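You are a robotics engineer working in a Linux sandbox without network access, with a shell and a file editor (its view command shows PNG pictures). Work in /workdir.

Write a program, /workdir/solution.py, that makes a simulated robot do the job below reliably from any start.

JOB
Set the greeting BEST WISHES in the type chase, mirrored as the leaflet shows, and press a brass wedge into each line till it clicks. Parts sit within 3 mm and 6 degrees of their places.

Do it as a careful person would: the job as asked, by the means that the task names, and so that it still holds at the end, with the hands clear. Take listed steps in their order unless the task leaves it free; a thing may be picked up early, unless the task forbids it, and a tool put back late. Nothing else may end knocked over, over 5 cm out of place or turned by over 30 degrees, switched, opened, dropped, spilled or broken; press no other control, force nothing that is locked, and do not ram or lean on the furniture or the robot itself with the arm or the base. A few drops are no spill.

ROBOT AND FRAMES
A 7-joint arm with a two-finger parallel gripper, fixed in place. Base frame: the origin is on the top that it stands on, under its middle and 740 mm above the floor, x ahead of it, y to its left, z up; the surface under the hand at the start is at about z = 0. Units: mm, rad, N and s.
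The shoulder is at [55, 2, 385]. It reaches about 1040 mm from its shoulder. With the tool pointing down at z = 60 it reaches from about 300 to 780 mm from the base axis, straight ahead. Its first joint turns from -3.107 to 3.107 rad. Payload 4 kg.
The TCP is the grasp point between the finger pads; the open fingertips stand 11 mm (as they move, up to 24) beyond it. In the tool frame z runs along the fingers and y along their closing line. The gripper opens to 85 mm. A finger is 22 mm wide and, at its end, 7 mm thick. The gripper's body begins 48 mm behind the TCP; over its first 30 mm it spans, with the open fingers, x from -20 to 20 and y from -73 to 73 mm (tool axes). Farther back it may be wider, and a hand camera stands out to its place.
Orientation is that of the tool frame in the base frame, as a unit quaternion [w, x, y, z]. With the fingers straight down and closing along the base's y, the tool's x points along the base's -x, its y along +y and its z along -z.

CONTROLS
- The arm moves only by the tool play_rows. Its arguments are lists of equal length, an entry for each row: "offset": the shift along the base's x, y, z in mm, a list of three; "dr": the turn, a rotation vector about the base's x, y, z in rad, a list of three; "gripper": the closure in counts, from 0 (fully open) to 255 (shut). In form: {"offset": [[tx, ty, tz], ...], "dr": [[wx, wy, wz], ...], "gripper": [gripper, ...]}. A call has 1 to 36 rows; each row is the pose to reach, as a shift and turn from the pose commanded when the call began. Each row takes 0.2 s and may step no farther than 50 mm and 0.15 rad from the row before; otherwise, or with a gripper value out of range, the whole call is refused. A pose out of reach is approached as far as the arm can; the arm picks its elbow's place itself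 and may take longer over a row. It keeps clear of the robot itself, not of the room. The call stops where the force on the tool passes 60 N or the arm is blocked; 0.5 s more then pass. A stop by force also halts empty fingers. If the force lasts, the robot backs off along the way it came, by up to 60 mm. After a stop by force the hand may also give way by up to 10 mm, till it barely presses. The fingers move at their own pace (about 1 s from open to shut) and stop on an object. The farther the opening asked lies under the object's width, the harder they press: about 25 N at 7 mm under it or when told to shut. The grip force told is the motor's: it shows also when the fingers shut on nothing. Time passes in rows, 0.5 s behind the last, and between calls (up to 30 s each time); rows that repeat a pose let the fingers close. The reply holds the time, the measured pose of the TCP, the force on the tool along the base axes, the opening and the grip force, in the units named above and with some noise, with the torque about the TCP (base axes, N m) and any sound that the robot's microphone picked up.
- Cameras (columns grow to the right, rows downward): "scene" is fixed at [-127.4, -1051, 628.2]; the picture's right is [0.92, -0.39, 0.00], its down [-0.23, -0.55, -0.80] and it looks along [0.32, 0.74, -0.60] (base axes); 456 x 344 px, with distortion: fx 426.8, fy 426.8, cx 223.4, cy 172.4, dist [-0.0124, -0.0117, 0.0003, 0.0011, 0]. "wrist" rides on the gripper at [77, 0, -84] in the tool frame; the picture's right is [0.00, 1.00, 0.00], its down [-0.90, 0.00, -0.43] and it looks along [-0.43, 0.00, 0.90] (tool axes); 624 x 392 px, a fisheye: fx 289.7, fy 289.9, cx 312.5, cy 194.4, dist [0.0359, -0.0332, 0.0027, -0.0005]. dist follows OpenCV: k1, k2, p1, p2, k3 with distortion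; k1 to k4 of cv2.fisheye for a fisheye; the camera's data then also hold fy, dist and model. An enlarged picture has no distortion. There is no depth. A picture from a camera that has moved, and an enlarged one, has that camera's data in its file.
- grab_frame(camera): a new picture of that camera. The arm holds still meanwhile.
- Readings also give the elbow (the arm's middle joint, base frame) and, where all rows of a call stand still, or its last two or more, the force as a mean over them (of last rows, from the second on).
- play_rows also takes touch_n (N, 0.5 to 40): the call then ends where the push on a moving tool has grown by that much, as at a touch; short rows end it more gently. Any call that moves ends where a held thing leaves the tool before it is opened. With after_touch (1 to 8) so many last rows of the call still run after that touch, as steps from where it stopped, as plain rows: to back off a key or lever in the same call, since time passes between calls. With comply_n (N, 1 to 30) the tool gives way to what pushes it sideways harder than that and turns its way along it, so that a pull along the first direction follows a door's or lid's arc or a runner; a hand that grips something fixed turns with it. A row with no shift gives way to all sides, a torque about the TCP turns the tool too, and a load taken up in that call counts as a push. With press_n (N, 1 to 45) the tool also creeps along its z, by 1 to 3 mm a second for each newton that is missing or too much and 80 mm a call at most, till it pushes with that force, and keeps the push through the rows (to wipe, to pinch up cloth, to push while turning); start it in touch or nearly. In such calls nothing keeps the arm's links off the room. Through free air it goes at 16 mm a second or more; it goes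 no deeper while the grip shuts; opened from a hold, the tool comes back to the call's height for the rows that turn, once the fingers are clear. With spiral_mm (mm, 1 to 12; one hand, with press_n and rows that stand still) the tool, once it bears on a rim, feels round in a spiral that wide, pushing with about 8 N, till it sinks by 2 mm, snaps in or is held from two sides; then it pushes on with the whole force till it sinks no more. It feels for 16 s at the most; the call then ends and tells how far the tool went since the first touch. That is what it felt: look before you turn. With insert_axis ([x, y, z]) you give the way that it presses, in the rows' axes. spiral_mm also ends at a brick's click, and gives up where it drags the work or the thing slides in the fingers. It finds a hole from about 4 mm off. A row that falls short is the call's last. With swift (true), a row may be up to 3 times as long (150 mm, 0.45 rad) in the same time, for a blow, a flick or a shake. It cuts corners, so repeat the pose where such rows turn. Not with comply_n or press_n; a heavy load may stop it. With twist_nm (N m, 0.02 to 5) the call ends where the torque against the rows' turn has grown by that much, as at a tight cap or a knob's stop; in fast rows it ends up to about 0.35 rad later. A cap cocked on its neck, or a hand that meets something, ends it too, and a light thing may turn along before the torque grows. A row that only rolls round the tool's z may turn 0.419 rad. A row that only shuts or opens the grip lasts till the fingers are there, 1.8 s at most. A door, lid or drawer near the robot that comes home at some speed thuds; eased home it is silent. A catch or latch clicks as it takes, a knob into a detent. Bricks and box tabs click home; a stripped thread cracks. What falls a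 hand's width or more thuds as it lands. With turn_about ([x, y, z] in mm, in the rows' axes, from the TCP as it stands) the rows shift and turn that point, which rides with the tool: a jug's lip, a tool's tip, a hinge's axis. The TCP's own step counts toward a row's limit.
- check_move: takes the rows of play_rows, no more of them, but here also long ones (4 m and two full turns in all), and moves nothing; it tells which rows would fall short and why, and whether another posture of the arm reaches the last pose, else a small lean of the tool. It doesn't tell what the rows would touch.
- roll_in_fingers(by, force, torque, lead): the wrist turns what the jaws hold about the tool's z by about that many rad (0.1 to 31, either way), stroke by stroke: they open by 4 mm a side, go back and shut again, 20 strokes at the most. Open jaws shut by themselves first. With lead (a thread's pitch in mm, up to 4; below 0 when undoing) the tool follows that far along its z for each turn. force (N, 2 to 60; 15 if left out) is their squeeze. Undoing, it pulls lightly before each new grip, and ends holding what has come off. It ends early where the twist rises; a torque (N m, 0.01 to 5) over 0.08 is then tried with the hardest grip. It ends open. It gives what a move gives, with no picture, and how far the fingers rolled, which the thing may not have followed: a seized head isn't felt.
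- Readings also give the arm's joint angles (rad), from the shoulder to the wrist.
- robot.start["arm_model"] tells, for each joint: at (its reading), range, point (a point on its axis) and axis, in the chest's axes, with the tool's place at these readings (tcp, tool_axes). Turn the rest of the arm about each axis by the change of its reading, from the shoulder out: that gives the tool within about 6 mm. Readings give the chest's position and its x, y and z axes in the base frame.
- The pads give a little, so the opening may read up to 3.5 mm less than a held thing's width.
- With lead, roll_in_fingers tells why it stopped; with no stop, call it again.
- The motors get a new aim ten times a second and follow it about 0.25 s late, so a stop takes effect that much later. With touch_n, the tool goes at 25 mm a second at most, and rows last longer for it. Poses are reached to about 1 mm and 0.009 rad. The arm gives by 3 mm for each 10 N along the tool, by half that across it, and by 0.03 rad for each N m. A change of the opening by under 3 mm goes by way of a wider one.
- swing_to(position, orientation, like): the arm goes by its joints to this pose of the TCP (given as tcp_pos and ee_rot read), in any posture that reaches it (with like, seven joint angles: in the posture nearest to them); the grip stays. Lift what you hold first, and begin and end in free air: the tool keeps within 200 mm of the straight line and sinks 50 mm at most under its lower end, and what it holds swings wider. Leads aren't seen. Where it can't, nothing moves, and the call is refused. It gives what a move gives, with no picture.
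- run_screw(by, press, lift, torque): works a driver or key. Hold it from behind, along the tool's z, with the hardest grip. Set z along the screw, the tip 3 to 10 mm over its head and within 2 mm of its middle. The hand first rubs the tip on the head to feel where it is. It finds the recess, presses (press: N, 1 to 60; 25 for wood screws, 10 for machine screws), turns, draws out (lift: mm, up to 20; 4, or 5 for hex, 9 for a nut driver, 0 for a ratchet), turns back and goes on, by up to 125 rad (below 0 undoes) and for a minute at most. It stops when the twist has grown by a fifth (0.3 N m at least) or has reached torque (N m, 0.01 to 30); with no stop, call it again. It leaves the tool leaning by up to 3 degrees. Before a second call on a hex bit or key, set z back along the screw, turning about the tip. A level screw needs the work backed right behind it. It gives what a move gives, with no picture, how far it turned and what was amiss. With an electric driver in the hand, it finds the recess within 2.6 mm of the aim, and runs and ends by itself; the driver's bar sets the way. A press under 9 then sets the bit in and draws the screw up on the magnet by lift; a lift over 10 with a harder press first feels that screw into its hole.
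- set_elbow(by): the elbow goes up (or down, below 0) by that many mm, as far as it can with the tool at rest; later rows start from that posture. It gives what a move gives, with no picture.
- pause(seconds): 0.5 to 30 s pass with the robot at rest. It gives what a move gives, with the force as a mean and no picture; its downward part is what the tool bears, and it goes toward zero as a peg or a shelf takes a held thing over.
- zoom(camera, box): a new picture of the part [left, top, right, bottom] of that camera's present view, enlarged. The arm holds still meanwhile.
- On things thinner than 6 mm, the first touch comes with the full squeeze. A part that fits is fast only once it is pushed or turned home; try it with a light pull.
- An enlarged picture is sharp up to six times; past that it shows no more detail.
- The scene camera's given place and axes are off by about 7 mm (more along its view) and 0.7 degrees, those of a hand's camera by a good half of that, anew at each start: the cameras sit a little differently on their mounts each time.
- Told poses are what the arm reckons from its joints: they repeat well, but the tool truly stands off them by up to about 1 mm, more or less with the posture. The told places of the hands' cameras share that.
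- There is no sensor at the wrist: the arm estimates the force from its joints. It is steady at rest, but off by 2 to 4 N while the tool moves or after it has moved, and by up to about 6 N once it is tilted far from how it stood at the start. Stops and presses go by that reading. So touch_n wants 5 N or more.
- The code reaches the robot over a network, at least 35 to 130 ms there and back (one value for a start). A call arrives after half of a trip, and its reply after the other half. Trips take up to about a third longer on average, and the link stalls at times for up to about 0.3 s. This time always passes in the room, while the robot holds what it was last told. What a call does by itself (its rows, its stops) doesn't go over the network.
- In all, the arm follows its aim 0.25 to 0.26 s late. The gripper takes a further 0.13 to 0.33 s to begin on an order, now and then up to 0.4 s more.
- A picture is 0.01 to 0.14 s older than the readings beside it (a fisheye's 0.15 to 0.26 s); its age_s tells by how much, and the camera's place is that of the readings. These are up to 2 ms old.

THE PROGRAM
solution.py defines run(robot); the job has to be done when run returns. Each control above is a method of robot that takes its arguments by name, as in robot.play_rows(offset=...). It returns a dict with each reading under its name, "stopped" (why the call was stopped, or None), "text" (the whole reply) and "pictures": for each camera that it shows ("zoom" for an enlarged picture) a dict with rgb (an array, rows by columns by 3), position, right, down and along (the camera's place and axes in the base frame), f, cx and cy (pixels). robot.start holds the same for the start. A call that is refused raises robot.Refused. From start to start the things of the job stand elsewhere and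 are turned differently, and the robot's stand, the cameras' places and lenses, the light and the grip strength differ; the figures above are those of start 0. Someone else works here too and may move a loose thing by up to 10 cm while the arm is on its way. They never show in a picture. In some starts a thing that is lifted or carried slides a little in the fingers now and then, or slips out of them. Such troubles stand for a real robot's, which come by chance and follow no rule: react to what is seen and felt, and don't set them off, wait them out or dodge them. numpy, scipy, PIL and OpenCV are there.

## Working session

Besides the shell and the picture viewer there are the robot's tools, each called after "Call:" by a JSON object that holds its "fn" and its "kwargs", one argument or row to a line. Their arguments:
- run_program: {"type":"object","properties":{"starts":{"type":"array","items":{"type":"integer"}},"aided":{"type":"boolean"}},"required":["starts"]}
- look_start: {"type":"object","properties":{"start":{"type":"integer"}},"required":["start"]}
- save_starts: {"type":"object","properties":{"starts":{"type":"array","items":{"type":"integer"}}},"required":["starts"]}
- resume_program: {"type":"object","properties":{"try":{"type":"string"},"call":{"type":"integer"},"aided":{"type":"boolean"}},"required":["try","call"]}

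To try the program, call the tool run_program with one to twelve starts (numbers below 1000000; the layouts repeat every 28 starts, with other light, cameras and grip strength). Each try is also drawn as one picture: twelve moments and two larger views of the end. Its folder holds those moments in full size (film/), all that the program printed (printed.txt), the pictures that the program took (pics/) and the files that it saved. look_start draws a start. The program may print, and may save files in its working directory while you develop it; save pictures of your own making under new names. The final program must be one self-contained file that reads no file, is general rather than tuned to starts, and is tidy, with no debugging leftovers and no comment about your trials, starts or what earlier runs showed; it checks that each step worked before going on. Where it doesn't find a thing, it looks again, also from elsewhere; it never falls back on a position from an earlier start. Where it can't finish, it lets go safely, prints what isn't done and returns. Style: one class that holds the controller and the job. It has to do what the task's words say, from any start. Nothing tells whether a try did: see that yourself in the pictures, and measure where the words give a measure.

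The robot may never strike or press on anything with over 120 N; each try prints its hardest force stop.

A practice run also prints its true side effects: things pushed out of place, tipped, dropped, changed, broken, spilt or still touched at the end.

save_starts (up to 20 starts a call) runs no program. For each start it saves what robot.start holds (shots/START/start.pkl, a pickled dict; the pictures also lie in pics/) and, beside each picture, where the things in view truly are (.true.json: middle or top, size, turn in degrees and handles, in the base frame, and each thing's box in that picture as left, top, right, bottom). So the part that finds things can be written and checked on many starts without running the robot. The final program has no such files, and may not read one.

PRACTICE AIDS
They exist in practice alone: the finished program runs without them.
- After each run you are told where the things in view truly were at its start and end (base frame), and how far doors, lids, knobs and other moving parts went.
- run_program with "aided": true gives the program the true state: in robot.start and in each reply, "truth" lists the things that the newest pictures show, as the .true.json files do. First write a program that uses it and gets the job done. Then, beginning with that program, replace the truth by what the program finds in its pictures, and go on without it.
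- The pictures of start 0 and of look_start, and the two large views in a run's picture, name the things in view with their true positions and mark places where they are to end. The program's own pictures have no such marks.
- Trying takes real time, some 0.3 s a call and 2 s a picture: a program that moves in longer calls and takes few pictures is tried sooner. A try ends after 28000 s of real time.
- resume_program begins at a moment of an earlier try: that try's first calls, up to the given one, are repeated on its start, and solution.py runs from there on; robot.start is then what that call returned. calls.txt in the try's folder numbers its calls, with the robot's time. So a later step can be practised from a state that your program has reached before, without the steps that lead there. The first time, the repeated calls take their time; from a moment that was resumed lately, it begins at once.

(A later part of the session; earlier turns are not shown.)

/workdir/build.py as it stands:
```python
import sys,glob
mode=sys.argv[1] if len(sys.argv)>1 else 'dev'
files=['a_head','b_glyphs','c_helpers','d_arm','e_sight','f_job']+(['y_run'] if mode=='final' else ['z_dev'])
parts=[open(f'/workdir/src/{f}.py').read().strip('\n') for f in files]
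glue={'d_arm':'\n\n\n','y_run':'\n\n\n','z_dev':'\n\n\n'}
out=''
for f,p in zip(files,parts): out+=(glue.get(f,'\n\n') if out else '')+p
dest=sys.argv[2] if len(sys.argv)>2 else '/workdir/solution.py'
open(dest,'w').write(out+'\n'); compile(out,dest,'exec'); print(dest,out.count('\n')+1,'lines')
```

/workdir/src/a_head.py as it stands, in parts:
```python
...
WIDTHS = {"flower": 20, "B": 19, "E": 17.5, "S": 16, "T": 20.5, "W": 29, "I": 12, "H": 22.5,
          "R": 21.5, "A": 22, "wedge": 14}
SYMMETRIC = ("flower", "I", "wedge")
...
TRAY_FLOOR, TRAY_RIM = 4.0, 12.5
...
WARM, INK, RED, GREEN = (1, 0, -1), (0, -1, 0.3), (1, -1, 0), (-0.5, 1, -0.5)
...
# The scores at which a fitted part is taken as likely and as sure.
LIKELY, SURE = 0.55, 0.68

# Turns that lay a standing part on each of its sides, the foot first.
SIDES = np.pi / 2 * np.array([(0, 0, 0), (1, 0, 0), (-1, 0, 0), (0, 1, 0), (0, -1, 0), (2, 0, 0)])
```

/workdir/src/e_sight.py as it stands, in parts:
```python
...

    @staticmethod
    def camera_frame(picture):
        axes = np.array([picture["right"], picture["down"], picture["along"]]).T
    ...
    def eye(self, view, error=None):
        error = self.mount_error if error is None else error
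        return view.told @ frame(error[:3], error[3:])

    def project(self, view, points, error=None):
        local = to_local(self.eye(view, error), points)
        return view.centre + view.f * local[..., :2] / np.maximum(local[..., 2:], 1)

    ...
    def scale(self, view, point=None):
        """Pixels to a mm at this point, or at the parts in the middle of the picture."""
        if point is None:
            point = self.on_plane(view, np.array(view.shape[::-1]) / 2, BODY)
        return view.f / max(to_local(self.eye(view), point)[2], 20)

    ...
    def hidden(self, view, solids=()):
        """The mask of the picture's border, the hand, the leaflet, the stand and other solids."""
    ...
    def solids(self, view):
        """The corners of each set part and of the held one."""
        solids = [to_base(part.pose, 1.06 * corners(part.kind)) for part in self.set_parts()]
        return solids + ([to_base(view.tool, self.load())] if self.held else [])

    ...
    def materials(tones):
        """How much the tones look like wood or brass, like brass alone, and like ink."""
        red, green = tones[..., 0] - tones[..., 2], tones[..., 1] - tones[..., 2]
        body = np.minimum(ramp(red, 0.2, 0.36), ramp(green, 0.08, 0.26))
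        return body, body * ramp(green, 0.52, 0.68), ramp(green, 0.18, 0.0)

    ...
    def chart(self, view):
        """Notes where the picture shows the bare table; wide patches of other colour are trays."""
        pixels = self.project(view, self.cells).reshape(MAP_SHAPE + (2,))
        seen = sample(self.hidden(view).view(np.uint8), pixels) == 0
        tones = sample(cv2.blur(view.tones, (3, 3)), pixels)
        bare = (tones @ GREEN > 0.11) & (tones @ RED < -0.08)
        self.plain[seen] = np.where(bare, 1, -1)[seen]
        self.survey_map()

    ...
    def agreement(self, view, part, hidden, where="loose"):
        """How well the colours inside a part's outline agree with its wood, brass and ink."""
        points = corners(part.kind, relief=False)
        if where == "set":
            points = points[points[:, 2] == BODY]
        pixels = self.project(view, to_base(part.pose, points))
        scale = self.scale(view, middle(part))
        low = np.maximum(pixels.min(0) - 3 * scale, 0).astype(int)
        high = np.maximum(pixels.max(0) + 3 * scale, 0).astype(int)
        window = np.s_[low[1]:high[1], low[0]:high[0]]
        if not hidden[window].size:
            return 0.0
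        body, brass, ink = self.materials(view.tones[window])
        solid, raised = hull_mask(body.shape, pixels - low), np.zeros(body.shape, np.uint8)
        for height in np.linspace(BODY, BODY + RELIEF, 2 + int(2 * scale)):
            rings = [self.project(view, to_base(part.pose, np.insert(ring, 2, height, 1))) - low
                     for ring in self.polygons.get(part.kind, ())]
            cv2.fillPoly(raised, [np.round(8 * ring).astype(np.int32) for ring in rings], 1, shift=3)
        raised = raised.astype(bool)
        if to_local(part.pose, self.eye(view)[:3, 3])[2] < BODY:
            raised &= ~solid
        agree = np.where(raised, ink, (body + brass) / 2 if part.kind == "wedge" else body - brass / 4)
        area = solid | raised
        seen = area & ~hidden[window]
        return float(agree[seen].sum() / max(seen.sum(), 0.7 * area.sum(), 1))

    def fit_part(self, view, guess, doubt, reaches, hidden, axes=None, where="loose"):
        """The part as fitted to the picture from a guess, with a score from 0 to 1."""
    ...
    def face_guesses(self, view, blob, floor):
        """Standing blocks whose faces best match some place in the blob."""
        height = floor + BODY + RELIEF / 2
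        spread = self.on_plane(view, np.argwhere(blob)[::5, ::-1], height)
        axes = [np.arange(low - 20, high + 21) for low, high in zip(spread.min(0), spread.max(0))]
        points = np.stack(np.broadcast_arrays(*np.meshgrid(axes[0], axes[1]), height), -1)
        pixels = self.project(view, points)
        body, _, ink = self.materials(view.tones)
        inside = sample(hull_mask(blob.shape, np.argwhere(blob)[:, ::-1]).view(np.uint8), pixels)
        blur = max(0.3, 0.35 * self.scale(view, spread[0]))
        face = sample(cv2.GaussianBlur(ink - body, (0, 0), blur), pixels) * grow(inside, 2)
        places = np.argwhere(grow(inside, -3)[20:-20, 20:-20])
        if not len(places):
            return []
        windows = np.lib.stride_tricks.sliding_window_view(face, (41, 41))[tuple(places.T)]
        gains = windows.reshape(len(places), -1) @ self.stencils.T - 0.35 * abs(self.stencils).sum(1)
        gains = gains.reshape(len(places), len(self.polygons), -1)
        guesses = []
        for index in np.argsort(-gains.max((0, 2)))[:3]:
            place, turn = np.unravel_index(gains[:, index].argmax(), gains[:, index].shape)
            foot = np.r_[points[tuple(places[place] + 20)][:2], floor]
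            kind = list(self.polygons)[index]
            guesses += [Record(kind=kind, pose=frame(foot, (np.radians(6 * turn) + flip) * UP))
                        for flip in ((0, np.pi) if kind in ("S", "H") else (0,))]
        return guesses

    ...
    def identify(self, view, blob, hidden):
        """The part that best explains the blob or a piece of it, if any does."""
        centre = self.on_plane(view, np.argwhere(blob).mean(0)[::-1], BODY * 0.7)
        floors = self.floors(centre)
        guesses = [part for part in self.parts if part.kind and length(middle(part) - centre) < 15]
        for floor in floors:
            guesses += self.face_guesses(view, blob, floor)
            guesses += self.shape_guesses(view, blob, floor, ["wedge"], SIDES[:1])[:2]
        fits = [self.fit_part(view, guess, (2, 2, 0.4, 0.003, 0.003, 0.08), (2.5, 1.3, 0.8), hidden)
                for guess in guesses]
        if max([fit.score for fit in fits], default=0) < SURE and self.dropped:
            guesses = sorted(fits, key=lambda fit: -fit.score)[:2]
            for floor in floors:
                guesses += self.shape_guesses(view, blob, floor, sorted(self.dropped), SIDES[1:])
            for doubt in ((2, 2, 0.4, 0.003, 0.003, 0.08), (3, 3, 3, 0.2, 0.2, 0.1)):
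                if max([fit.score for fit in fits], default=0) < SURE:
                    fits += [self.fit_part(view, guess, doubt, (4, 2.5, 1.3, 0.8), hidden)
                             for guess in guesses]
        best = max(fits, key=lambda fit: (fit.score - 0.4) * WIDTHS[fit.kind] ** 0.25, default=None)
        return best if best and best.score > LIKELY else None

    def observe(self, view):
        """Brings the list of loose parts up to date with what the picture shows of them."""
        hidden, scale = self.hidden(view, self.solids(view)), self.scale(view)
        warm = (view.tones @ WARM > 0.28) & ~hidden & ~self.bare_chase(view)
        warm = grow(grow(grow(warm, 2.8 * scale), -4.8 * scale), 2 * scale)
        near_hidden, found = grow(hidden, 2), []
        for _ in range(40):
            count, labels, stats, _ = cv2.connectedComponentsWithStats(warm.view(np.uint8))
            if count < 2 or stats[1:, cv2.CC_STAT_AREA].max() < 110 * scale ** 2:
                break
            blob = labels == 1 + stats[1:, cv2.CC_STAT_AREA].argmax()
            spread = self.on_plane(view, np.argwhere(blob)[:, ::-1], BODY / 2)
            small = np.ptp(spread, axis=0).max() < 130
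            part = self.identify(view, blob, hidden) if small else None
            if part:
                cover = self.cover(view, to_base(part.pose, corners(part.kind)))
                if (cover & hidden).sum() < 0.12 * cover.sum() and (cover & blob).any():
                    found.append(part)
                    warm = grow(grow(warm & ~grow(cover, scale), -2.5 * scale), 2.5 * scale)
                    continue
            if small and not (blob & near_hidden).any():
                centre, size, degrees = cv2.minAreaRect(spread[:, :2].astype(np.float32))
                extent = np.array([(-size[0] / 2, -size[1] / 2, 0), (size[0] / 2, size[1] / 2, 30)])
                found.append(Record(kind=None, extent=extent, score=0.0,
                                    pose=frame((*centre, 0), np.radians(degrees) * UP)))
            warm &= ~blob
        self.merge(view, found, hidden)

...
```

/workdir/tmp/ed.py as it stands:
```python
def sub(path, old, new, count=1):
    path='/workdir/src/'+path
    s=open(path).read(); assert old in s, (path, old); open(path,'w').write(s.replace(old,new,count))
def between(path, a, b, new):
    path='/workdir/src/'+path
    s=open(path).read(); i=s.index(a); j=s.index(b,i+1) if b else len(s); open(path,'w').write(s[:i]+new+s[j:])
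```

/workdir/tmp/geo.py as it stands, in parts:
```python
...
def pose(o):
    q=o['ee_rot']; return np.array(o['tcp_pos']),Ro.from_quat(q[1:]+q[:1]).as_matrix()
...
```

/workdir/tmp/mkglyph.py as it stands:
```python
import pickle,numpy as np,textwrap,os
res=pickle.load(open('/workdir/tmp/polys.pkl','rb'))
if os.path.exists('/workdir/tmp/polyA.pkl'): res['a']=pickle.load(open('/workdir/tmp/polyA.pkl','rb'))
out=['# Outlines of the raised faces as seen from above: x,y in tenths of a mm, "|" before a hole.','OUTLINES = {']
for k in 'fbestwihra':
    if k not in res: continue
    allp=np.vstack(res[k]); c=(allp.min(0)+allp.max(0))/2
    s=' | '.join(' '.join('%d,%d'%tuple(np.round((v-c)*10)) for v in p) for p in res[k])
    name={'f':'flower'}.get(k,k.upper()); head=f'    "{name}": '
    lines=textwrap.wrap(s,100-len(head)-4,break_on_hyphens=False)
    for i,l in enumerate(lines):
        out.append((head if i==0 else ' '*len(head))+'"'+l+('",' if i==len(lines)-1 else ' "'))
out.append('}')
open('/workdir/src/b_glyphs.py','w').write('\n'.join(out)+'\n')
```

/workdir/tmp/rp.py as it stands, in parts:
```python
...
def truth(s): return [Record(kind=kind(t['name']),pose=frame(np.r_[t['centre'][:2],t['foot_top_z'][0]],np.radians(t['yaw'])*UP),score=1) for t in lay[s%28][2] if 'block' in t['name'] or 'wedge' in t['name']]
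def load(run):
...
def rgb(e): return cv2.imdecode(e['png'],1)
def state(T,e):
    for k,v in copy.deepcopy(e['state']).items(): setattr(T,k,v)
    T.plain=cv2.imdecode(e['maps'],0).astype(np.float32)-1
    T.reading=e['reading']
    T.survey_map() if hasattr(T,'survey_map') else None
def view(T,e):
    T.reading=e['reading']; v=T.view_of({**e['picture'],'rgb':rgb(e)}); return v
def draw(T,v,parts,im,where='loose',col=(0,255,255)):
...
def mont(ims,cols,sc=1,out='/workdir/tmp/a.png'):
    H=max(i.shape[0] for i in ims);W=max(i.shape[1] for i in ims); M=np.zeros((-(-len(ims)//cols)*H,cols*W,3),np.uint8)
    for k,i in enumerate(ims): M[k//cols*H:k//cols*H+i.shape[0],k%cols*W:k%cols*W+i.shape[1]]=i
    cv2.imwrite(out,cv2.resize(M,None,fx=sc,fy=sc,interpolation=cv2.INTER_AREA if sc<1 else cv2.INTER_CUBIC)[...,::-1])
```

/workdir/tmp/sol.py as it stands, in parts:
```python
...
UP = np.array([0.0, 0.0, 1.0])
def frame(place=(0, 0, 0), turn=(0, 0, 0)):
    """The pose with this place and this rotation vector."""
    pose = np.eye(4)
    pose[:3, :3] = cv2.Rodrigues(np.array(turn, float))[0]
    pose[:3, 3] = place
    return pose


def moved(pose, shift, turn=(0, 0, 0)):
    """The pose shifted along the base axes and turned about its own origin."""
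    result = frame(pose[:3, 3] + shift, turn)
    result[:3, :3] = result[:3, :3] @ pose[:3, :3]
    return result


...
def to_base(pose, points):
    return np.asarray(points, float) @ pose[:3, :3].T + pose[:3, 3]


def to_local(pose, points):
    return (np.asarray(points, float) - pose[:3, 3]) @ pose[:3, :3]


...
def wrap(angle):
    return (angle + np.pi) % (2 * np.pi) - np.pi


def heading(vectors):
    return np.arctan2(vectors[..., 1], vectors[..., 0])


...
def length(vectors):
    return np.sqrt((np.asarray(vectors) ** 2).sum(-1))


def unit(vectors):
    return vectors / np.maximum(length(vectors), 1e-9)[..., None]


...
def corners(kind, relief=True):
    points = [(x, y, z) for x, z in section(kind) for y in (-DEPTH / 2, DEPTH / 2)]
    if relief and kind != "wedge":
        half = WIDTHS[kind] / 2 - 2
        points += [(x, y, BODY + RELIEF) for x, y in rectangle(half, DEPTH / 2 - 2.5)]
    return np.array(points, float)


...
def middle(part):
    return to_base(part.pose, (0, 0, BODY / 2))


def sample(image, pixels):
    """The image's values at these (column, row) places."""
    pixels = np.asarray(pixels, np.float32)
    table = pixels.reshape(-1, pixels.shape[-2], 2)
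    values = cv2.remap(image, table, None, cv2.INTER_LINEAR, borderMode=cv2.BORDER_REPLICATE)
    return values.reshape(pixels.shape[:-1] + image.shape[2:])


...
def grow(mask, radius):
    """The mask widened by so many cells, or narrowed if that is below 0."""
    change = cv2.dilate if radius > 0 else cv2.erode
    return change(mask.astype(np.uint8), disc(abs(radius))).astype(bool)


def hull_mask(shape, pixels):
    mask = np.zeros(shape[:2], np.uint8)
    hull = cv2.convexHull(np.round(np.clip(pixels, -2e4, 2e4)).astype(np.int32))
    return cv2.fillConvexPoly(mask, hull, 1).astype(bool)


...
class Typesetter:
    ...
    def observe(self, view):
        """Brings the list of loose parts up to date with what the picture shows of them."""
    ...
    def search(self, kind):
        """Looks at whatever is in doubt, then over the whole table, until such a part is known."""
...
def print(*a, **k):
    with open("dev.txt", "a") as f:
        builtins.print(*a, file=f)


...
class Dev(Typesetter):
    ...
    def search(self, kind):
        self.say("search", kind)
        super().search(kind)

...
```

```bash
cd /workdir && ls runs/010_start19 && cd tmp && cat > t8.py <<'EOF'
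from rp import *
for run in sys.argv[1:]:
    s=int(run.split('start')[1]); T,L=load(run)
    txt=open(f'/workdir/runs/{run}/dev.txt').read().splitlines()
    print(run,len(L),[l[:110] for l in txt if ' part ' not in l and 'END' not in l and 'calibrate True' not in l and 'leaflet' not in l])
    parts=[]
    import re
    for l in txt:
        m=re.search(r'part (\S+) \[(.*?)\] yaw (\S+) tilt \S+ (\S+)',l)
        if m: parts.append((m[1],np.array(eval('['+m[2]+']')),float(m[3]),float(m[4])))
    out=[];used=set()
    for p in truth(s):
        d=[length((q[1]-p.pose[:3,3])[:2]) for q in parts]; i=int(np.argmin(d)); q=parts[i]
        if d[i]>15: out.append(p.kind+':MISS'); continue
        used.add(i)
        e=np.degrees(wrap(np.radians(q[2])-heading(p.pose[:3,0])))
        if p.kind in SYMMETRIC: e=(e+90)%180-90
        out.append(f"{p.kind}:{q[3]:.2f}"+('' if q[0]==p.kind else '=>'+q[0])+(f'(d{d[i]:.1f} a{e:.0f} z{q[1][2]-p.pose[2,3]:.0f})' if d[i]>2.5 or abs(e)>4 else ''))
    print('   ',' '.join(out),'| extra',[(q[0],R_(q[1][:2],0),q[3]) for i,q in enumerate(parts) if i not in used])
EOF
python3 t8.py 010_start19 010_start21 010_start27 010_start16 010_start25 010_start35
```

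```text
calls.txt
dev.txt
film
film.png
pics
printed.txt
solution.py
start.pkl
views.pkl
010_start19 68 ['[31s #8]   chase False [0.0, 0.0, -0.0] [-0.0, 0.0, -0.0]', '[36s #21]   chase True [-2.4, -0.8, -1.0] [0.0, 0.0, -0.1]', '[41s #34]   chase False [-0.0, -0.0, -0.0] [0.0, -0.0, -0.0]', '[46s #47]   chase True [1.4, 4.1, 0.0] [-0.0, -0.0, -0.0]', '[50s #55]   chase True [0.8, -2.1, 0.8] [0.0, 0.0, 0.1]', '[53s #63]   chase False [0.0, 0.0, 0.0] [0.0, 0.0, 0.0]', '[59s #68]   chase True [0.2, -1.3, 0.3] [0.0, -0.0, -0.0]', 'Not done: the flower in line 1 is not in its place', 'Not done: the B in line 1 is not in its place', 'Not done: the E in line 1 is not in its place', 'Not done: the S in line 1 is not in its place', 'Not done: the T in line 1 is not in its place', 'Not done: the flower in line 1 is not in its place', 'Not done: the wedge in line 1 is not in its place', 'Not done: the W in line 2 is not in its place', 'Not done: the I in line 2 is not in its place', 'Not done: the S in line 2 is not in its place', 'Not done: the H in line 2 is not in its place', 'Not done: the E in line 2 is not in its place', 'Not done: the S in line 2 is not in its place', 'Not done: the wedge in line 2 is not in its place']
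    flower:0.82 B:0.74(d3.5 a0 z-0) E:0.77 S:0.77 T:0.83(d3.4 a-1 z-0) flower:0.80 W:0.75(d4.3 a1 z-0) I:0.78 S:0.73(d2.8 a0 z-0) H:0.73(d3.3 a-0 z-0) E:0.72(d2.9 a-0 z-0) S:0.68 wedge:0.69(d3.2 a1 z-0) wedge:0.70(d2.7 a1 z-0) A:0.63=>T(d0.2 a180 z0) | extra [('R', [643.0, 240.0], 0.76)]
010_start21 70 ['[26s #8]   chase True [2.4, 1.4, -0.4] [0.0, -0.0, 0.0]', '[31s #20]   chase True [-2.2, -1.2, 0.3] [0.0, 0.0, 0.1]', '[36s #34]   chase False [-0.0, -0.0, 0.0] [0.0, -0.0, 0.0]', '[40s #46]   chase False [-0.0, -0.0, 0.0] [0.0, -0.0, 0.0]', '[50s #66]   chase False [-0.0, 0.0, 0.0] [-0.0, 0.0, -0.0]', 'Not done: the flower in line 1 is not in its place', 'Not done: the B in line 1 is not in its place', 'Not done: the E in line 1 is not in its place', 'Not done: the S in line 1 is not in its place', 'Not done: the T in line 1 is not in its place', 'Not done: the flower in line 1 is not in its place', 'Not done: the wedge in line 1 is not in its place', 'Not done: the W in line 2 is not in its place', 'Not done: the I in line 2 is not in its place', 'Not done: the S in line 2 is not in its place', 'Not done: the H in line 2 is not in its place', 'Not done: the E in line 2 is not in its place', 'Not done: the S in line 2 is not in its place', 'Not done: the wedge in line 2 is not in its place']
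    flower:0.73 B:0.76 E:0.70 S:0.63 T:0.73 flower:0.81 W:0.73 I:0.75 S:0.66 H:0.76 E:0.71 S:0.73 wedge:0.77 wedge:0.73 A:0.00=>None(d3.4 a-180 z-4) | extra [('None', [328.0, -1199.0], 0.0), ('None', [306.0, -1121.0], 0.0), ('None', [428.0, -904.0], 0.0), ('R', [306.0, -654.0], 0.85), ('None', [305.0, -197.0], 0.0)]
010_start27 74 ['[25s #8]   chase False [0.0, 0.0, 0.0] [0.0, 0.0, -0.0]', '[30s #21]   chase True [-0.2, -1.2, 0.2] [0.0, 0.0, 0.1]', '[35s #34]   chase False [0.0, -0.0, 0.0] [-0.0, -0.0, 0.0]', '[42s #50]   chase False [0.0, -0.0, 0.0] [-0.0, -0.0, 0.0]', '[46s #61]   chase True [1.2, 1.6, 0.2] [-0.0, -0.0, 0.0]', '[50s #68]   chase False [0.0, 0.0, 0.0] [0.0, 0.0, 0.0]', '[54s #74]   chase True [-1.0, -0.3, -0.3] [0.0, 0.0, 0.0]', 'Not done: the flower in line 1 is not in its place', 'Not done: the B in line 1 is not in its place', 'Not done: the E in line 1 is not in its place', 'Not done: the S in line 1 is not in its place', 'Not done: the T in line 1 is not in its place', 'Not done: the flower in line 1 is not in its place', 'Not done: the wedge in line 1 is not in its place', 'Not done: the W in line 2 is not in its place', 'Not done: the I in line 2 is not in its place', 'Not done: the S in line 2 is not in its place', 'Not done: the H in line 2 is not in its place', 'Not done: the E in line 2 is not in its place', 'Not done: the S in line 2 is not in its place', 'Not done: the wedge in line 2 is not in its place']
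    flower:0.76 B:0.71 E:0.77 S:0.80 T:0.72 flower:0.77 W:0.77 I:0.81 S:0.76 H:0.74 E:0.74 S:0.69 wedge:0.80 wedge:0.80 | extra [('None', [275.0, -1197.0], 0.0), ('None', [254.0, -1120.0], 0.0), ('None', [221.0, -1182.0], 0.0), ('R', [249.0, -645.0], 0.77), ('None', [246.0, -193.0], 0.0)]
010_start16 60 ['[32s #8]   chase False [0.0, 0.0, -0.0] [-0.0, 0.0, -0.0]', '[36s #15]   chase True [2.5, 1.3, -0.7] [0.0, -0.0, -0.2]', '[40s #22]   chase False [0.0, -0.0, 0.0] [-0.0, 0.0, 0.0]', '[46s #34]   chase False [0.0, -0.0, 0.0] [-0.0, 0.0, 0.0]', '[50s #44]   chase True [-2.4, -0.2, 1.2] [-0.0, 0.0, 0.3]', '[56s #55]   chase False [0.0, 0.0, -0.0] [-0.0, -0.0, 0.0]', '[59s #60]   chase True [0.2, -1.5, -0.7] [0.0, -0.0, -0.1]', 'Not done: the flower in line 1 is not in its place', 'Not done: the B in line 1 is not in its place', 'Not done: the E in line 1 is not in its place', 'Not done: the S in line 1 is not in its place', 'Not done: the T in line 1 is not in its place', 'Not done: the flower in line 1 is not in its place', 'Not done: the wedge in line 1 is not in its place', 'Not done: the W in line 2 is not in its place', 'Not done: the I in line 2 is not in its place', 'Not done: the S in line 2 is not in its place', 'Not done: the H in line 2 is not in its place', 'Not done: the E in line 2 is not in its place', 'Not done: the S in line 2 is not in its place', 'Not done: the wedge in line 2 is not in its place']
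    flower:0.70(d3.8 a1 z-0) B:0.70 E:0.74=>I S:0.70(d3.9 a0 z-1) T:0.65 flower:0.76(d2.8 a0 z-0) W:0.70 I:0.79(d5.3 a-0 z-1) S:0.64(d3.9 a0 z-0) H:0.71(d2.7 a-0 z-1) E:0.66 S:0.68(d3.1 a0 z-0) wedge:0.63(d2.5 a2 z-1) wedge:0.65(d3.8 a1 z-0) | extra [('None', [130.0, -237.0], 0.0), ('R', [421.0, 88.0], 0.76), ('None', [781.0, 423.0], 0.0)]
010_start25 77 ['[28s #8]   chase False [-0.0, 0.0, 0.0] [-0.0, -0.0, 0.0]', '[32s #21]   chase True [1.7, 0.3, -0.2] [0.0, -0.0, 0.2]', '[38s #34]   chase False [0.0, 0.0, 0.0] [0.0, 0.0, 0.0]', '[44s #54]   chase False [0.0, 0.0, 0.0] [0.0, 0.0, 0.0]', '[48s #65]   chase True [-2.8, 1.1, 0.3] [0.0, 0.0, -0.1]', '[53s #72]   chase False [0.0, -0.0, 0.0] [-0.0, -0.0, 0.0]', '[56s #77]   chase True [1.4, -1.3, 0.1] [-0.0, 0.0, -0.0]', 'Not done: the flower in line 1 is not in its place', 'Not done: the B in line 1 is not in its place', 'Not done: the E in line 1 is not in its place', 'Not done: the S in line 1 is not in its place', 'Not done: the T in line 1 is not in its place', 'Not done: the flower in line 1 is not in its place', 'Not done: the wedge in line 1 is not in its place', 'Not done: the W in line 2 is not in its place', 'Not done: the I in line 2 is not in its place', 'Not done: the S in line 2 is not in its place', 'Not done: the H in line 2 is not in its place', 'Not done: the E in line 2 is not in its place', 'Not done: the S in line 2 is not in its place', 'Not done: the wedge in line 2 is not in its place']
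    flower:0.77(d5.3 a-0 z-1) B:0.78 E:0.76 S:0.76 T:0.74 flower:0.77(d5.9 a0 z-0) W:0.73(d3.2 a0 z-0) I:0.70 S:0.80 H:0.75(d3.5 a0 z-0) E:0.75(d2.5 a0 z0) S:0.66(d5.0 a1 z-0) wedge:0.73 wedge:0.69(d5.7 a2 z-0) | extra [('R', [299.0, -638.0], 0.75), ('None', [333.0, -1199.0], 0.0), ('None', [310.0, -1122.0], 0.0), ('None', [334.0, -907.0], 0.0), ('None', [433.0, -903.0], 0.0), ('None', [293.0, -197.0], 0.0)]
010_start35 63 ['[26s #8]   chase False [0.0, 0.0, 0.0] [0.0, -0.0, 0.0]', '[31s #19]   chase False [0.0, 0.0, 0.0] [0.0, -0.0, 0.0]', '[36s #31]   chase False [0.0, 0.0, 0.0] [0.0, -0.0, 0.0]', '[41s #42]   chase False [0.0, 0.0, 0.0] [0.0, -0.0, 0.0]', '[50s #58]   chase False [-0.0, 0.0, 0.0] [0.0, -0.0, -0.0]', 'Not done: the flower in line 1 is not in its place', 'Not done: the B in line 1 is not in its place', 'Not done: the E in line 1 is not in its place', 'Not done: the S in line 1 is not in its place', 'Not done: the T in line 1 is not in its place', 'Not done: the flower in line 1 is not in its place', 'Not done: the wedge in line 1 is not in its place', 'Not done: the W in line 2 is not in its place', 'Not done: the I in line 2 is not in its place', 'Not done: the S in line 2 is not in its place', 'Not done: the H in line 2 is not in its place', 'Not done: the E in line 2 is not in its place', 'Not done: the S in line 2 is not in its place', 'Not done: the wedge in line 2 is not in its place']
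    flower:0.74 B:0.76 E:0.72(d3.0 a-1 z-0) S:0.76 T:0.72 flower:0.80 W:0.74 I:0.74 S:0.63 H:0.72 E:0.71 S:0.71 wedge:0.79(d2.7 a-1 z-1) wedge:0.81 | extra [('R', [250.0, -637.0], 0.75), ('None', [252.0, -1121.0], 0.0), ('None', [249.0, -199.0], 0.0)]
```

```bash
cd /workdir/tmp && grep -h calibrate ../runs/010_*/dev.txt | cut -c1-130; cat > t9.py <<'EOF'
from rp import *
# rectified views of the A block
ims=[]
for run,c,yaw in (('010_start19',(198,298),-2),('010_start21',(296,-207),-93),('010_start25',(288,-201),-92),('010_start35',(248,-198),-92)):
    T,L=load(run); state(T,L[-1]); n=0
    for k,e in enumerate(L[7:-1]):
        v=view(T,e); P=np.r_[c,27.]; u=T.project(v,P)
        if T.scale(v,P)>3 and u.min()>60 and u.max()<560 and not T.hidden(v)[int(u[1]),int(u[0])]:
            g=np.stack(np.meshgrid(np.arange(-20,20,.1),-np.arange(-20,20,.1)),-1); pts=to_base(frame(P,np.radians(yaw)*UP),np.insert(g,2,0,-1))
            im=sample(rgb(e),T.project(v,pts)); ray=to_local(frame(P,np.radians(yaw)*UP),T.eye(v)[:3,3]); print(run,k+7,R_(unit(ray),2),round(T.scale(v,P),1)); ims.append(im)
T,L=load('010_start16'); state(T,L[-1])
for k,e in enumerate(L[7:-1]):
    v=view(T,e); P=np.r_[750,334,27.]; u=T.project(v,P)
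    if T.scale(v,P)>3 and u.min()>30 and u.max()<590: print('E',k+7); ims.append(cv2.resize(draw(T,v,T.parts,rgb(e)),(400,400)))
mont(ims,5,.8)
EOF
python3 t9.py
```

```text
[26s #6] calibrate True [-3.51, 0.7, 4.95] [0.51, 0.52, -0.06] [614.0, 241.5, 0.0] yaw -133.4 tilt 0.0 balance [0.06, -0.03, 0.0]
[20s #6] calibrate True [-2.37, -3.05, -0.21] [-0.37, -0.14, -0.14] [448.8, 228.9, 0.1] yaw 126.5 tilt 0.0 balance [-0.02, -0.07, 
[18s #6] calibrate True [0.52, -4.71, -8.73] [-0.01, -0.21, -0.12] [308.2, -459.7, -0.0] yaw -89.8 tilt 0.0 balance [0.02, -0.08, 
[20s #6] calibrate True [2.41, 0.79, -1.31] [0.04, 0.47, 0.0] [308.1, -449.0, 0.0] yaw -81.5 tilt 0.0 balance [-0.05, -0.11, 0.0]
[19s #6] calibrate True [3.46, 1.96, -3.52] [0.29, 0.24, 0.03] [223.1, -482.7, -0.0] yaw 170.3 tilt 0.0 balance [0.09, -0.02, 0.0]
[20s #6] calibrate True [2.83, 3.83, 3.11] [0.1, 0.06, -0.03] [99.9, -446.1, 0.0] yaw 17.8 tilt 0.0 balance [0.09, -0.03, 0.0]
010_start19 9 [-0.23, 0.35, 0.91] 4.2
010_start19 22 [0.48, 0.33, 0.81] 3.8
010_start19 57 [0.5, -0.33, 0.8] 3.5
010_start21 9 [-0.15, 0.37, 0.92] 4.2
010_start21 22 [0.52, 0.35, 0.78] 3.6
010_start21 57 [0.57, -0.28, 0.77] 3.5
010_start21 66 [0.1, -0.29, 0.95] 3.6
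010_start25 11 [-0.14, 0.4, 0.91] 4.2
010_start25 21 [0.53, 0.36, 0.77] 3.6
010_start25 65 [0.56, -0.28, 0.78] 3.6
010_start25 72 [0.07, -0.27, 0.96] 3.7
010_start35 9 [-0.12, 0.36, 0.93] 4.4
010_start35 21 [0.55, 0.32, 0.77] 3.6
010_start35 58 [0.04, -0.27, 0.96] 4.5
E 12
```

View /workdir/tmp/a.png

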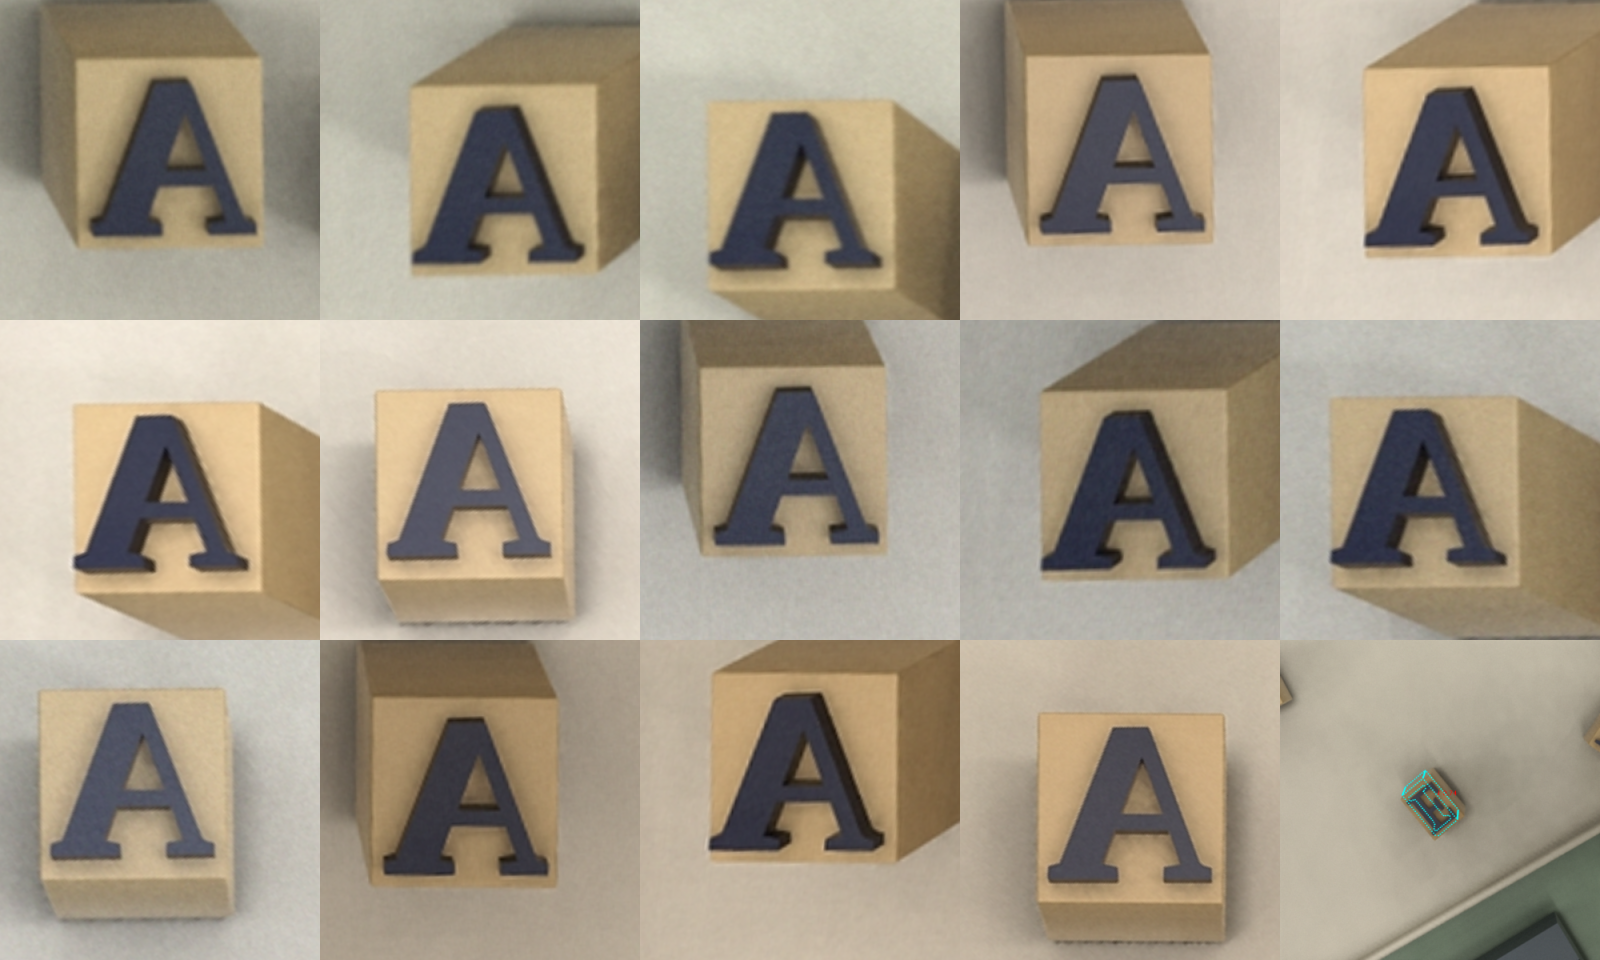

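```bash
cd /workdir/tmp && python3 - <<'EOF'
import numpy as np,pickle
o=[(1112,728),(1148,728),(1197,865),(1211,868),(1211,881),(1164,881),(1164,868),(1179,865),(1167,832),(1114,832),(1103,865),(1118,868),(1118,881),(1049,881),(1049,868),(1063,865)]
h=[(1142,759),(1161,814),(1121,814)]
pickle.dump([(np.array(p,float)-(1130,804.5))/8*(1,-1) for p in (o,h)],open('polyA.pkl','wb'))
from ed import *
sub('a_head.py','"A": 22,','"A": 23.5,')
EOF
python3 mkglyph.py; cd ..; python3 build.py dev tmp/sol.py; cd tmp; cat > t10.py <<'EOF'
from rp import *
# re-identify everything in the logged zooms; print the two best kinds for each blob
import re
verbose='-v' in sys.argv
tot=[];ims=[]
for run in [a for a in sys.argv[1:] if a[0]!='-']:
    s=int(run.split('start')[1]); T,L=load(run); tr=truth(s); bad=[]
    fits=[]; of=T.fit_part
    def fp(*a,**k):
        r=of(*a,**k); fits.append(r); return r
    T.fit_part=fp
    for k,e in enumerate(L):
        if 'scan' not in e['by'] or 'look' in e['by']: continue
        state(T,e); T.parts=[]; v=view(T,e); fits.clear(); T.observe(v); h=grow(T.hidden(v),8)
        for p in tr:
            u=T.project(v,to_base(p.pose,corners(p.kind)))
            if sample(h.view(np.uint8),u).any(): continue
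            near=[f for f in fits if length(middle(f)-middle(p))<14]
            def ok(f):
                e_=abs(wrap(heading(f.pose[:3,0])-heading(p.pose[:3,0]))); return f.kind==p.kind and (e_<.15 or p.kind in SYMMETRIC and e_>3)
            good=max([f.score for f in near if ok(f)],default=0); w=max([f for f in near if not ok(f)],key=lambda f:f.score,default=None)
            got=[q for q in T.parts if length((middle(q)-middle(p))[:2])<14]
            right=len(got)==1 and got[0].kind and ok(got[0])
            tot.append((good,w.score if w else 0,bool(right)))
            if not right or good<.62 or w and w.score>good-.08:
                g=max([f for f in near if ok(f)],key=lambda f:f.score,default=None)
                bad.append(f"#{k} {p.kind} {good:.2f}"+(f"({g.share:.2f},{g.agree:.2f})" if g else '')+(f" vs {w.kind} {w.score:.2f}({w.share:.2f},{w.agree:.2f})" if w else '')+('' if right else ' WRONG'))
                if not right or good<.6:
                    c=T.project(v,middle(p)); ims.append(cv2.getRectSubPix(rgb(e),(200,200),tuple(c)))
    print(run,'; '.join(bad))
t=np.array(tot); print(len(t),'right',t[:,2].sum(),'good pct',R_(np.percentile(t[:,0],[0,5,25,50]),2),'wrong pct',R_(np.percentile(t[:,1],[50,90,100]),2))
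if ims: mont(ims[:24],8,1)
EOF
time python3 t10.py 010_start{19,21,27,16,25,35}
```

```text
tmp/sol.py 1772 lines
010_start19 #9 H 0.76(0.81,0.84) vs H 0.76(0.80,0.85); #18 I 0.41(0.42,0.63) vs E 0.33(0.40,0.51) WRONG; #18 S 0.66(0.68,0.80) vs S 0.58(0.56,0.77); #22 H 0.76(0.78,0.86) vs H 0.73(0.74,0.85); #57 H 0.73(0.77,0.83) vs H 0.72(0.75,0.83)
010_start21 #8 H 0.75(0.84,0.82) vs H 0.74(0.84,0.81); #13 H 0.75(0.85,0.81) vs H 0.74(0.85,0.80); #29 H 0.77(0.84,0.84) vs H 0.76(0.82,0.85); #32 S 0.66(0.78,0.75) vs S 0.58(0.67,0.71); #61 S 0.61(0.80,0.68) vs S 0.55(0.67,0.67); #63 S 0.62(0.80,0.69) vs S 0.55(0.67,0.67); #63 H 0.73(0.78,0.83) vs H 0.72(0.77,0.82)
010_start27 #9 H 0.74(0.88,0.79) vs H 0.72(0.86,0.78); #24 S 0.71(0.84,0.78) vs S 0.64(0.71,0.75); #28 S 0.72(0.86,0.78) vs S 0.65(0.74,0.76); #34 E 0.74(0.82,0.82) vs I 0.66(0.68,0.81); #70 H 0.73(0.84,0.80) vs H 0.72(0.82,0.79)
010_start16 #9 T 0.61(0.73,0.71) vs I 0.51(0.42,0.79); #11 H 0.79(0.88,0.84) vs H 0.76(0.83,0.84); #15 B 0.64(0.70,0.77) vs I 0.62(0.63,0.79); #16 S 0.65(0.79,0.73) vs S 0.58(0.68,0.70); #17 S 0.66(0.79,0.74) vs S 0.58(0.68,0.71); #19 H 0.70(0.75,0.81) vs H 0.69(0.73,0.81); #20 flower 0.61(0.55,0.82) vs A 0.39(0.36,0.65); #22 S 0.60(0.68,0.72) vs S 0.52(0.57,0.69); #29 S 0.70(0.79,0.79) vs S 0.62(0.66,0.77); #34 E 0.66(0.66,0.81) vs I 0.59(0.59,0.77); #35 wedge 0.58(0.55,0.78) vs I 0.27(0.32,0.47); #44 S 0.66(0.76,0.75) vs S 0.59(0.66,0.73)
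010_start25 #8 H 0.75(0.87,0.80) vs H 0.73(0.85,0.79); #10 S 0.64(0.71,0.76) vs S 0.57(0.59,0.74); #13 wedge 0.43(0.76,0.50) vs I 0.40(0.43,0.61) WRONG; #16 S 0.62(0.74,0.72) vs S 0.56(0.63,0.70)
010_start35 #8 H 0.72(0.84,0.79) vs H 0.72(0.82,0.79); #10 T 0.72(0.84,0.79) vs I 0.68(0.62,0.86); #12 S 0.71(0.80,0.80) vs S 0.64(0.67,0.78); #19 B 0.68(0.80,0.76) vs I 0.62(0.66,0.76)
172 right 170.0 good pct [0.41, 0.62, 0.69, 0.73] wrong pct [0.49, 0.67, 0.76]
real	0m34.294s
user	1m6.618s
sys	0m0.284s
```

View /workdir/tmp/a.png

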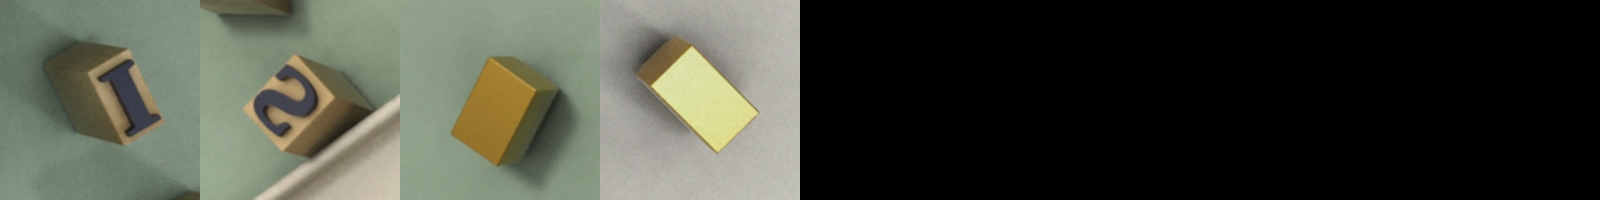

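```bash
cd /workdir/tmp && cat > t11.py <<'EOF'
from rp import *
T,L=load(sys.argv[1]); e=L[int(sys.argv[2])]; state(T,e); T.parts=[]; v=view(T,e)
fits=[]; of=T.fit_part; oi=T.identify; blobs=[]
def fp(*a,**k):
    r=of(*a,**k); fits.append(r); print('  ',a[1].kind,P_(a[1].pose),'->',P_(r.pose),round(r.share,2),round(r.agree,2)); return r
def idf(view,blob,hidden):
    blobs.append(blob); print('blob',len(blobs)); return oi(view,blob,hidden)
T.fit_part=fp; T.identify=idf; T.observe(v)
b,br,ink=T.materials(v.tones)
im=(np.dstack([b,br,ink])*255).astype(np.uint8)
for bl in blobs: cv2.drawContours(im,cv2.findContours(bl.view(np.uint8),0,1)[0],-1,(255,255,255),1)
mont([draw(T,v,T.parts,rgb(e)),im],2,1)
EOF
python3 t11.py 010_start19 18 | cut -c1-130 | head -40
```

```text
blob 1
   S [397.6, 362.1, 4.0] yaw -60.0 tilt 0.0 -> [397.5, 361.6, 3.6] yaw -59.5 tilt 0.1 0.68 0.8
   S [397.6, 362.1, 4.0] yaw 120.0 tilt 0.0 -> [397.4, 361.6, 3.6] yaw 120.4 tilt 0.1 0.56 0.77
   A [393.6, 360.1, 4.0] yaw 48.0 tilt 0.0 -> [393.5, 360.5, 3.9] yaw 49.1 tilt 0.0 0.14 0.52
   I [397.6, 362.1, 4.0] yaw -108.0 tilt 0.0 -> [396.8, 362.2, 4.0] yaw -111.4 tilt 0.1 0.22 0.68
   wedge [396.6, 362.3, 4.0] yaw 125.0 tilt 0.0 -> [396.6, 362.4, 3.9] yaw 120.1 tilt 0.2 0.52 0.37
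   wedge [396.6, 362.3, 4.0] yaw -55.0 tilt 0.0 -> [396.6, 362.4, 3.9] yaw -59.9 tilt 0.2 0.52 0.37
blob 2
   E [367.0, 401.7, 0.0] yaw 30.0 tilt 0.0 -> [367.0, 401.3, -0.2] yaw 33.7 tilt 0.1 0.4 0.51
   I [367.0, 405.7, 0.0] yaw -138.0 tilt 0.0 -> [367.7, 405.9, -0.2] yaw -146.7 tilt 0.3 0.42 0.63
   A [366.0, 405.7, 0.0] yaw 102.0 tilt 0.0 -> [365.5, 405.6, 0.0] yaw 100.4 tilt 0.0 0.13 0.37
   wedge [366.9, 403.0, 0.0] yaw 20.0 tilt 0.0 -> [368.3, 402.5, 0.1] yaw 32.8 tilt 0.1 0.51 0.32
   wedge [366.9, 403.0, 0.0] yaw -160.0 tilt 0.0 -> [368.3, 402.5, 0.1] yaw -147.2 tilt 0.1 0.51 0.32
blob 3
   A [462.9, 372.6, 4.0] yaw -102.0 tilt 0.0 -> [461.8, 371.4, 4.0] yaw -106.9 tilt 0.0 0.13 0.22
   T [462.9, 372.6, 4.0] yaw -102.0 tilt 0.0 -> [462.2, 374.4, 3.9] yaw -104.2 tilt 0.0 0.22 0.23
   I [462.9, 371.6, 4.0] yaw -84.0 tilt 0.0 -> [461.6, 372.2, 4.0] yaw -82.2 tilt 0.1 0.12 0.29
blob 4
   T [344.9, 448.5, 0.0] yaw 180.0 tilt 0.0 -> [346.1, 449.0, 0.0] yaw 178.5 tilt 0.0 0.05 0.17
   A [347.9, 448.5, 0.0] yaw 24.0 tilt 0.0 -> [348.6, 449.3, -0.0] yaw 24.1 tilt 0.0 0.05 0.14
   I [344.9, 448.5, 0.0] yaw -174.0 tilt 0.0 -> [346.7, 448.7, 0.0] yaw -173.7 tilt 0.1 0.06 0.19
```

```bash
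cd /workdir/tmp && python3 - <<'EOF'
from ed import *
sub('e_sight.py','''        face = sample(cv2.GaussianBlur(ink - body, (0, 0), blur), pixels) * grow(inside, 2)
''','''        dark = sample(cv2.GaussianBlur(view.tones @ np.float32(INK), (0, 0), blur), pixels)
        dark = np.clip(4 * (dark - cv2.GaussianBlur(dark, (0, 0), 3)), -1, 1)
        face = (sample(cv2.GaussianBlur(ink - body, (0, 0), blur), pixels) + dark) / 2 * grow(inside, 3)
''')
sub('e_sight.py',"- 0.35 * abs(self.stencils).sum(1)","- 0.25 * abs(self.stencils).sum(1)")
sub('e_sight.py',"places = np.argwhere(grow(inside, -3)[20:-20, 20:-20])","places = np.argwhere(grow(inside, -2)[20:-20, 20:-20])")
sub('e_sight.py','''        best = max(fits, key=lambda fit: (fit.score - 0.4) * WIDTHS[fit.kind] ** 0.25, default=None)
        return best if best and best.score > LIKELY else None
''','''        fits = [fit for fit in fits if fit.score > LIKELY - 0.1]
        if not fits:
            return None
        best = max(fits, key=lambda fit: fit.score - 0.5 * self.share_around(view, fit, blob, hidden))
        if len(floors) == 1:
            best = self.onto_floor(view, best, hidden)
        return best if best.score > LIKELY else None

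    def share_around(self, view, part, mask, hidden, foot=False):
        """How much of a narrow band around the part, or around its foot, the mask fills."""
        points = to_base(part.pose, corners(part.kind))
        cover, scale = self.cover(view, points), self.scale(view, middle(part))
        if foot:
            points[:, 2] = points[:, 2].min()
        band = grow(self.cover(view, points), 4 * scale) & ~grow(cover, 1.5 * scale) & ~hidden
        return (band & mask).sum() / max(band.sum(), 1)

    def onto_floor(self, view, part, hidden):
        """The part fitted anew on the table if that shows beside its foot, else in a tray."""
        on_table = self.share_around(view, part, self.bare_table(view.tones), hidden, foot=True) > 0.15
        rise = (0 if on_table else TRAY_FLOOR) - to_base(part.pose, corners(part.kind))[:, 2].min()
        if not 2 < abs(rise) < 6:
            return part
        ray = self.eye(view)[:3, 3] - middle(part)
        guess = Record(kind=part.kind, pose=moved(part.pose, ray * rise / ray[2]))
        return self.fit_part(view, guess, RESTING, (1.3, 0.8), hidden)
''')
sub('e_sight.py','self.fit_part(view, guess, (2, 2, 0.4, 0.003, 0.003, 0.08), (2.5, 1.3, 0.8), hidden)\n                for guess in guesses]','self.fit_part(view, guess, RESTING, (2.5, 1.3, 0.8), hidden) for guess in guesses]')
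sub('e_sight.py','for doubt in ((2, 2, 0.4, 0.003, 0.003, 0.08), (3, 3, 3, 0.2, 0.2, 0.1)):','for doubt in (RESTING, LEANING):')
sub('a_head.py','''LIKELY, SURE = 0.55, 0.68
''','''LIKELY, SURE = 0.55, 0.68

# How far a part may be off a guess (shifts and turns) if it rests flat, and if it leans.
RESTING, LEANING = (2, 2, 0.4, 0.003, 0.003, 0.08), (3, 3, 3, 0.2, 0.2, 0.1)
''')
sub('e_sight.py','''        tones = sample(cv2.blur(view.tones, (3, 3)), pixels)
        bare = (tones @ GREEN > 0.11) & (tones @ RED < -0.08)
''','''        bare = self.bare_table(sample(cv2.blur(view.tones, (3, 3)), pixels))
''')
sub('e_sight.py','''    @staticmethod
    def materials(tones):''','''    def tint_glare(self, view):
        """Brass that mirrors the lamp looks white; such patches get the colour of brass back."""
        light, scale = view.tones[..., :2].min(2), self.scale(view)
        window = np.ones((2 * int(13 * scale) + 1,) * 2, np.uint8)
        patches = cv2.morphologyEx(light, cv2.MORPH_TOPHAT, window) > 0.22
        glare = grow(grow(patches & (light > np.log(200)), -3.5 * scale), 3.5 * scale)
        view.tones[glare, 2] = light[glare] - 0.8

    @staticmethod
    def bare_table(tones):
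        return (tones @ GREEN > 0.11) & (tones @ RED < -0.08)

    @staticmethod
    def materials(tones):''')
sub('e_sight.py','''        hidden, scale = self.hidden(view, self.solids(view)), self.scale(view)
''','''        self.tint_glare(view)
        hidden, scale = self.hidden(view, self.solids(view)), self.scale(view)
''')
sub('e_sight.py','''        area = solid | raised
        seen = area & ~hidden[window]
        return float(agree[seen].sum() / max(seen.sum(), 0.7 * area.sum(), 1))
''','''        heights = to_base(part.pose, points)[:, 2]
        top = hull_mask(body.shape, pixels[heights > heights.max() - 8] - low)
        weights = np.where(top | raised, 1, 0.4 * solid)
        seen = weights * ~hidden[window]
        return float((agree * seen).sum() / max(seen.sum(), 0.7 * weights.sum(), 1))
''')
EOF
cd ..; python3 build.py dev tmp/sol.py; cd tmp; sed -i 's/w.score>good-.08:/w.score>good-.08 and w.kind!=p.kind:/' t10.py; sed -i 's/            tot.append/            if right and abs(got[0].pose[2,3]-p.pose[2,3])>2: bad.append(f"#{k} {p.kind} FLOOR")\n            tot.append/' t10.py; time python3 t10.py 010_start{19,21,27,16,25,35}
```

```text
tmp/sol.py 1814 lines
010_start19 
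010_start21 
010_start27 #34 E 0.75(0.82,0.83) vs I 0.67(0.68,0.82)
010_start16 #15 B 0.66(0.70,0.79) vs E 0.58(0.59,0.76); #22 S 0.62(0.68,0.75) vs S 0.53(0.57,0.70); #34 E 0.67(0.66,0.83) vs I 0.61(0.59,0.79)
010_start25 
010_start35 #10 T 0.76(0.84,0.83) vs I 0.68(0.62,0.87)
172 right 172.0 good pct [0.62, 0.67, 0.72, 0.75] wrong pct [0.49, 0.67, 0.78]
real	0m44.947s
user	1m28.098s
sys	0m0.326s
```

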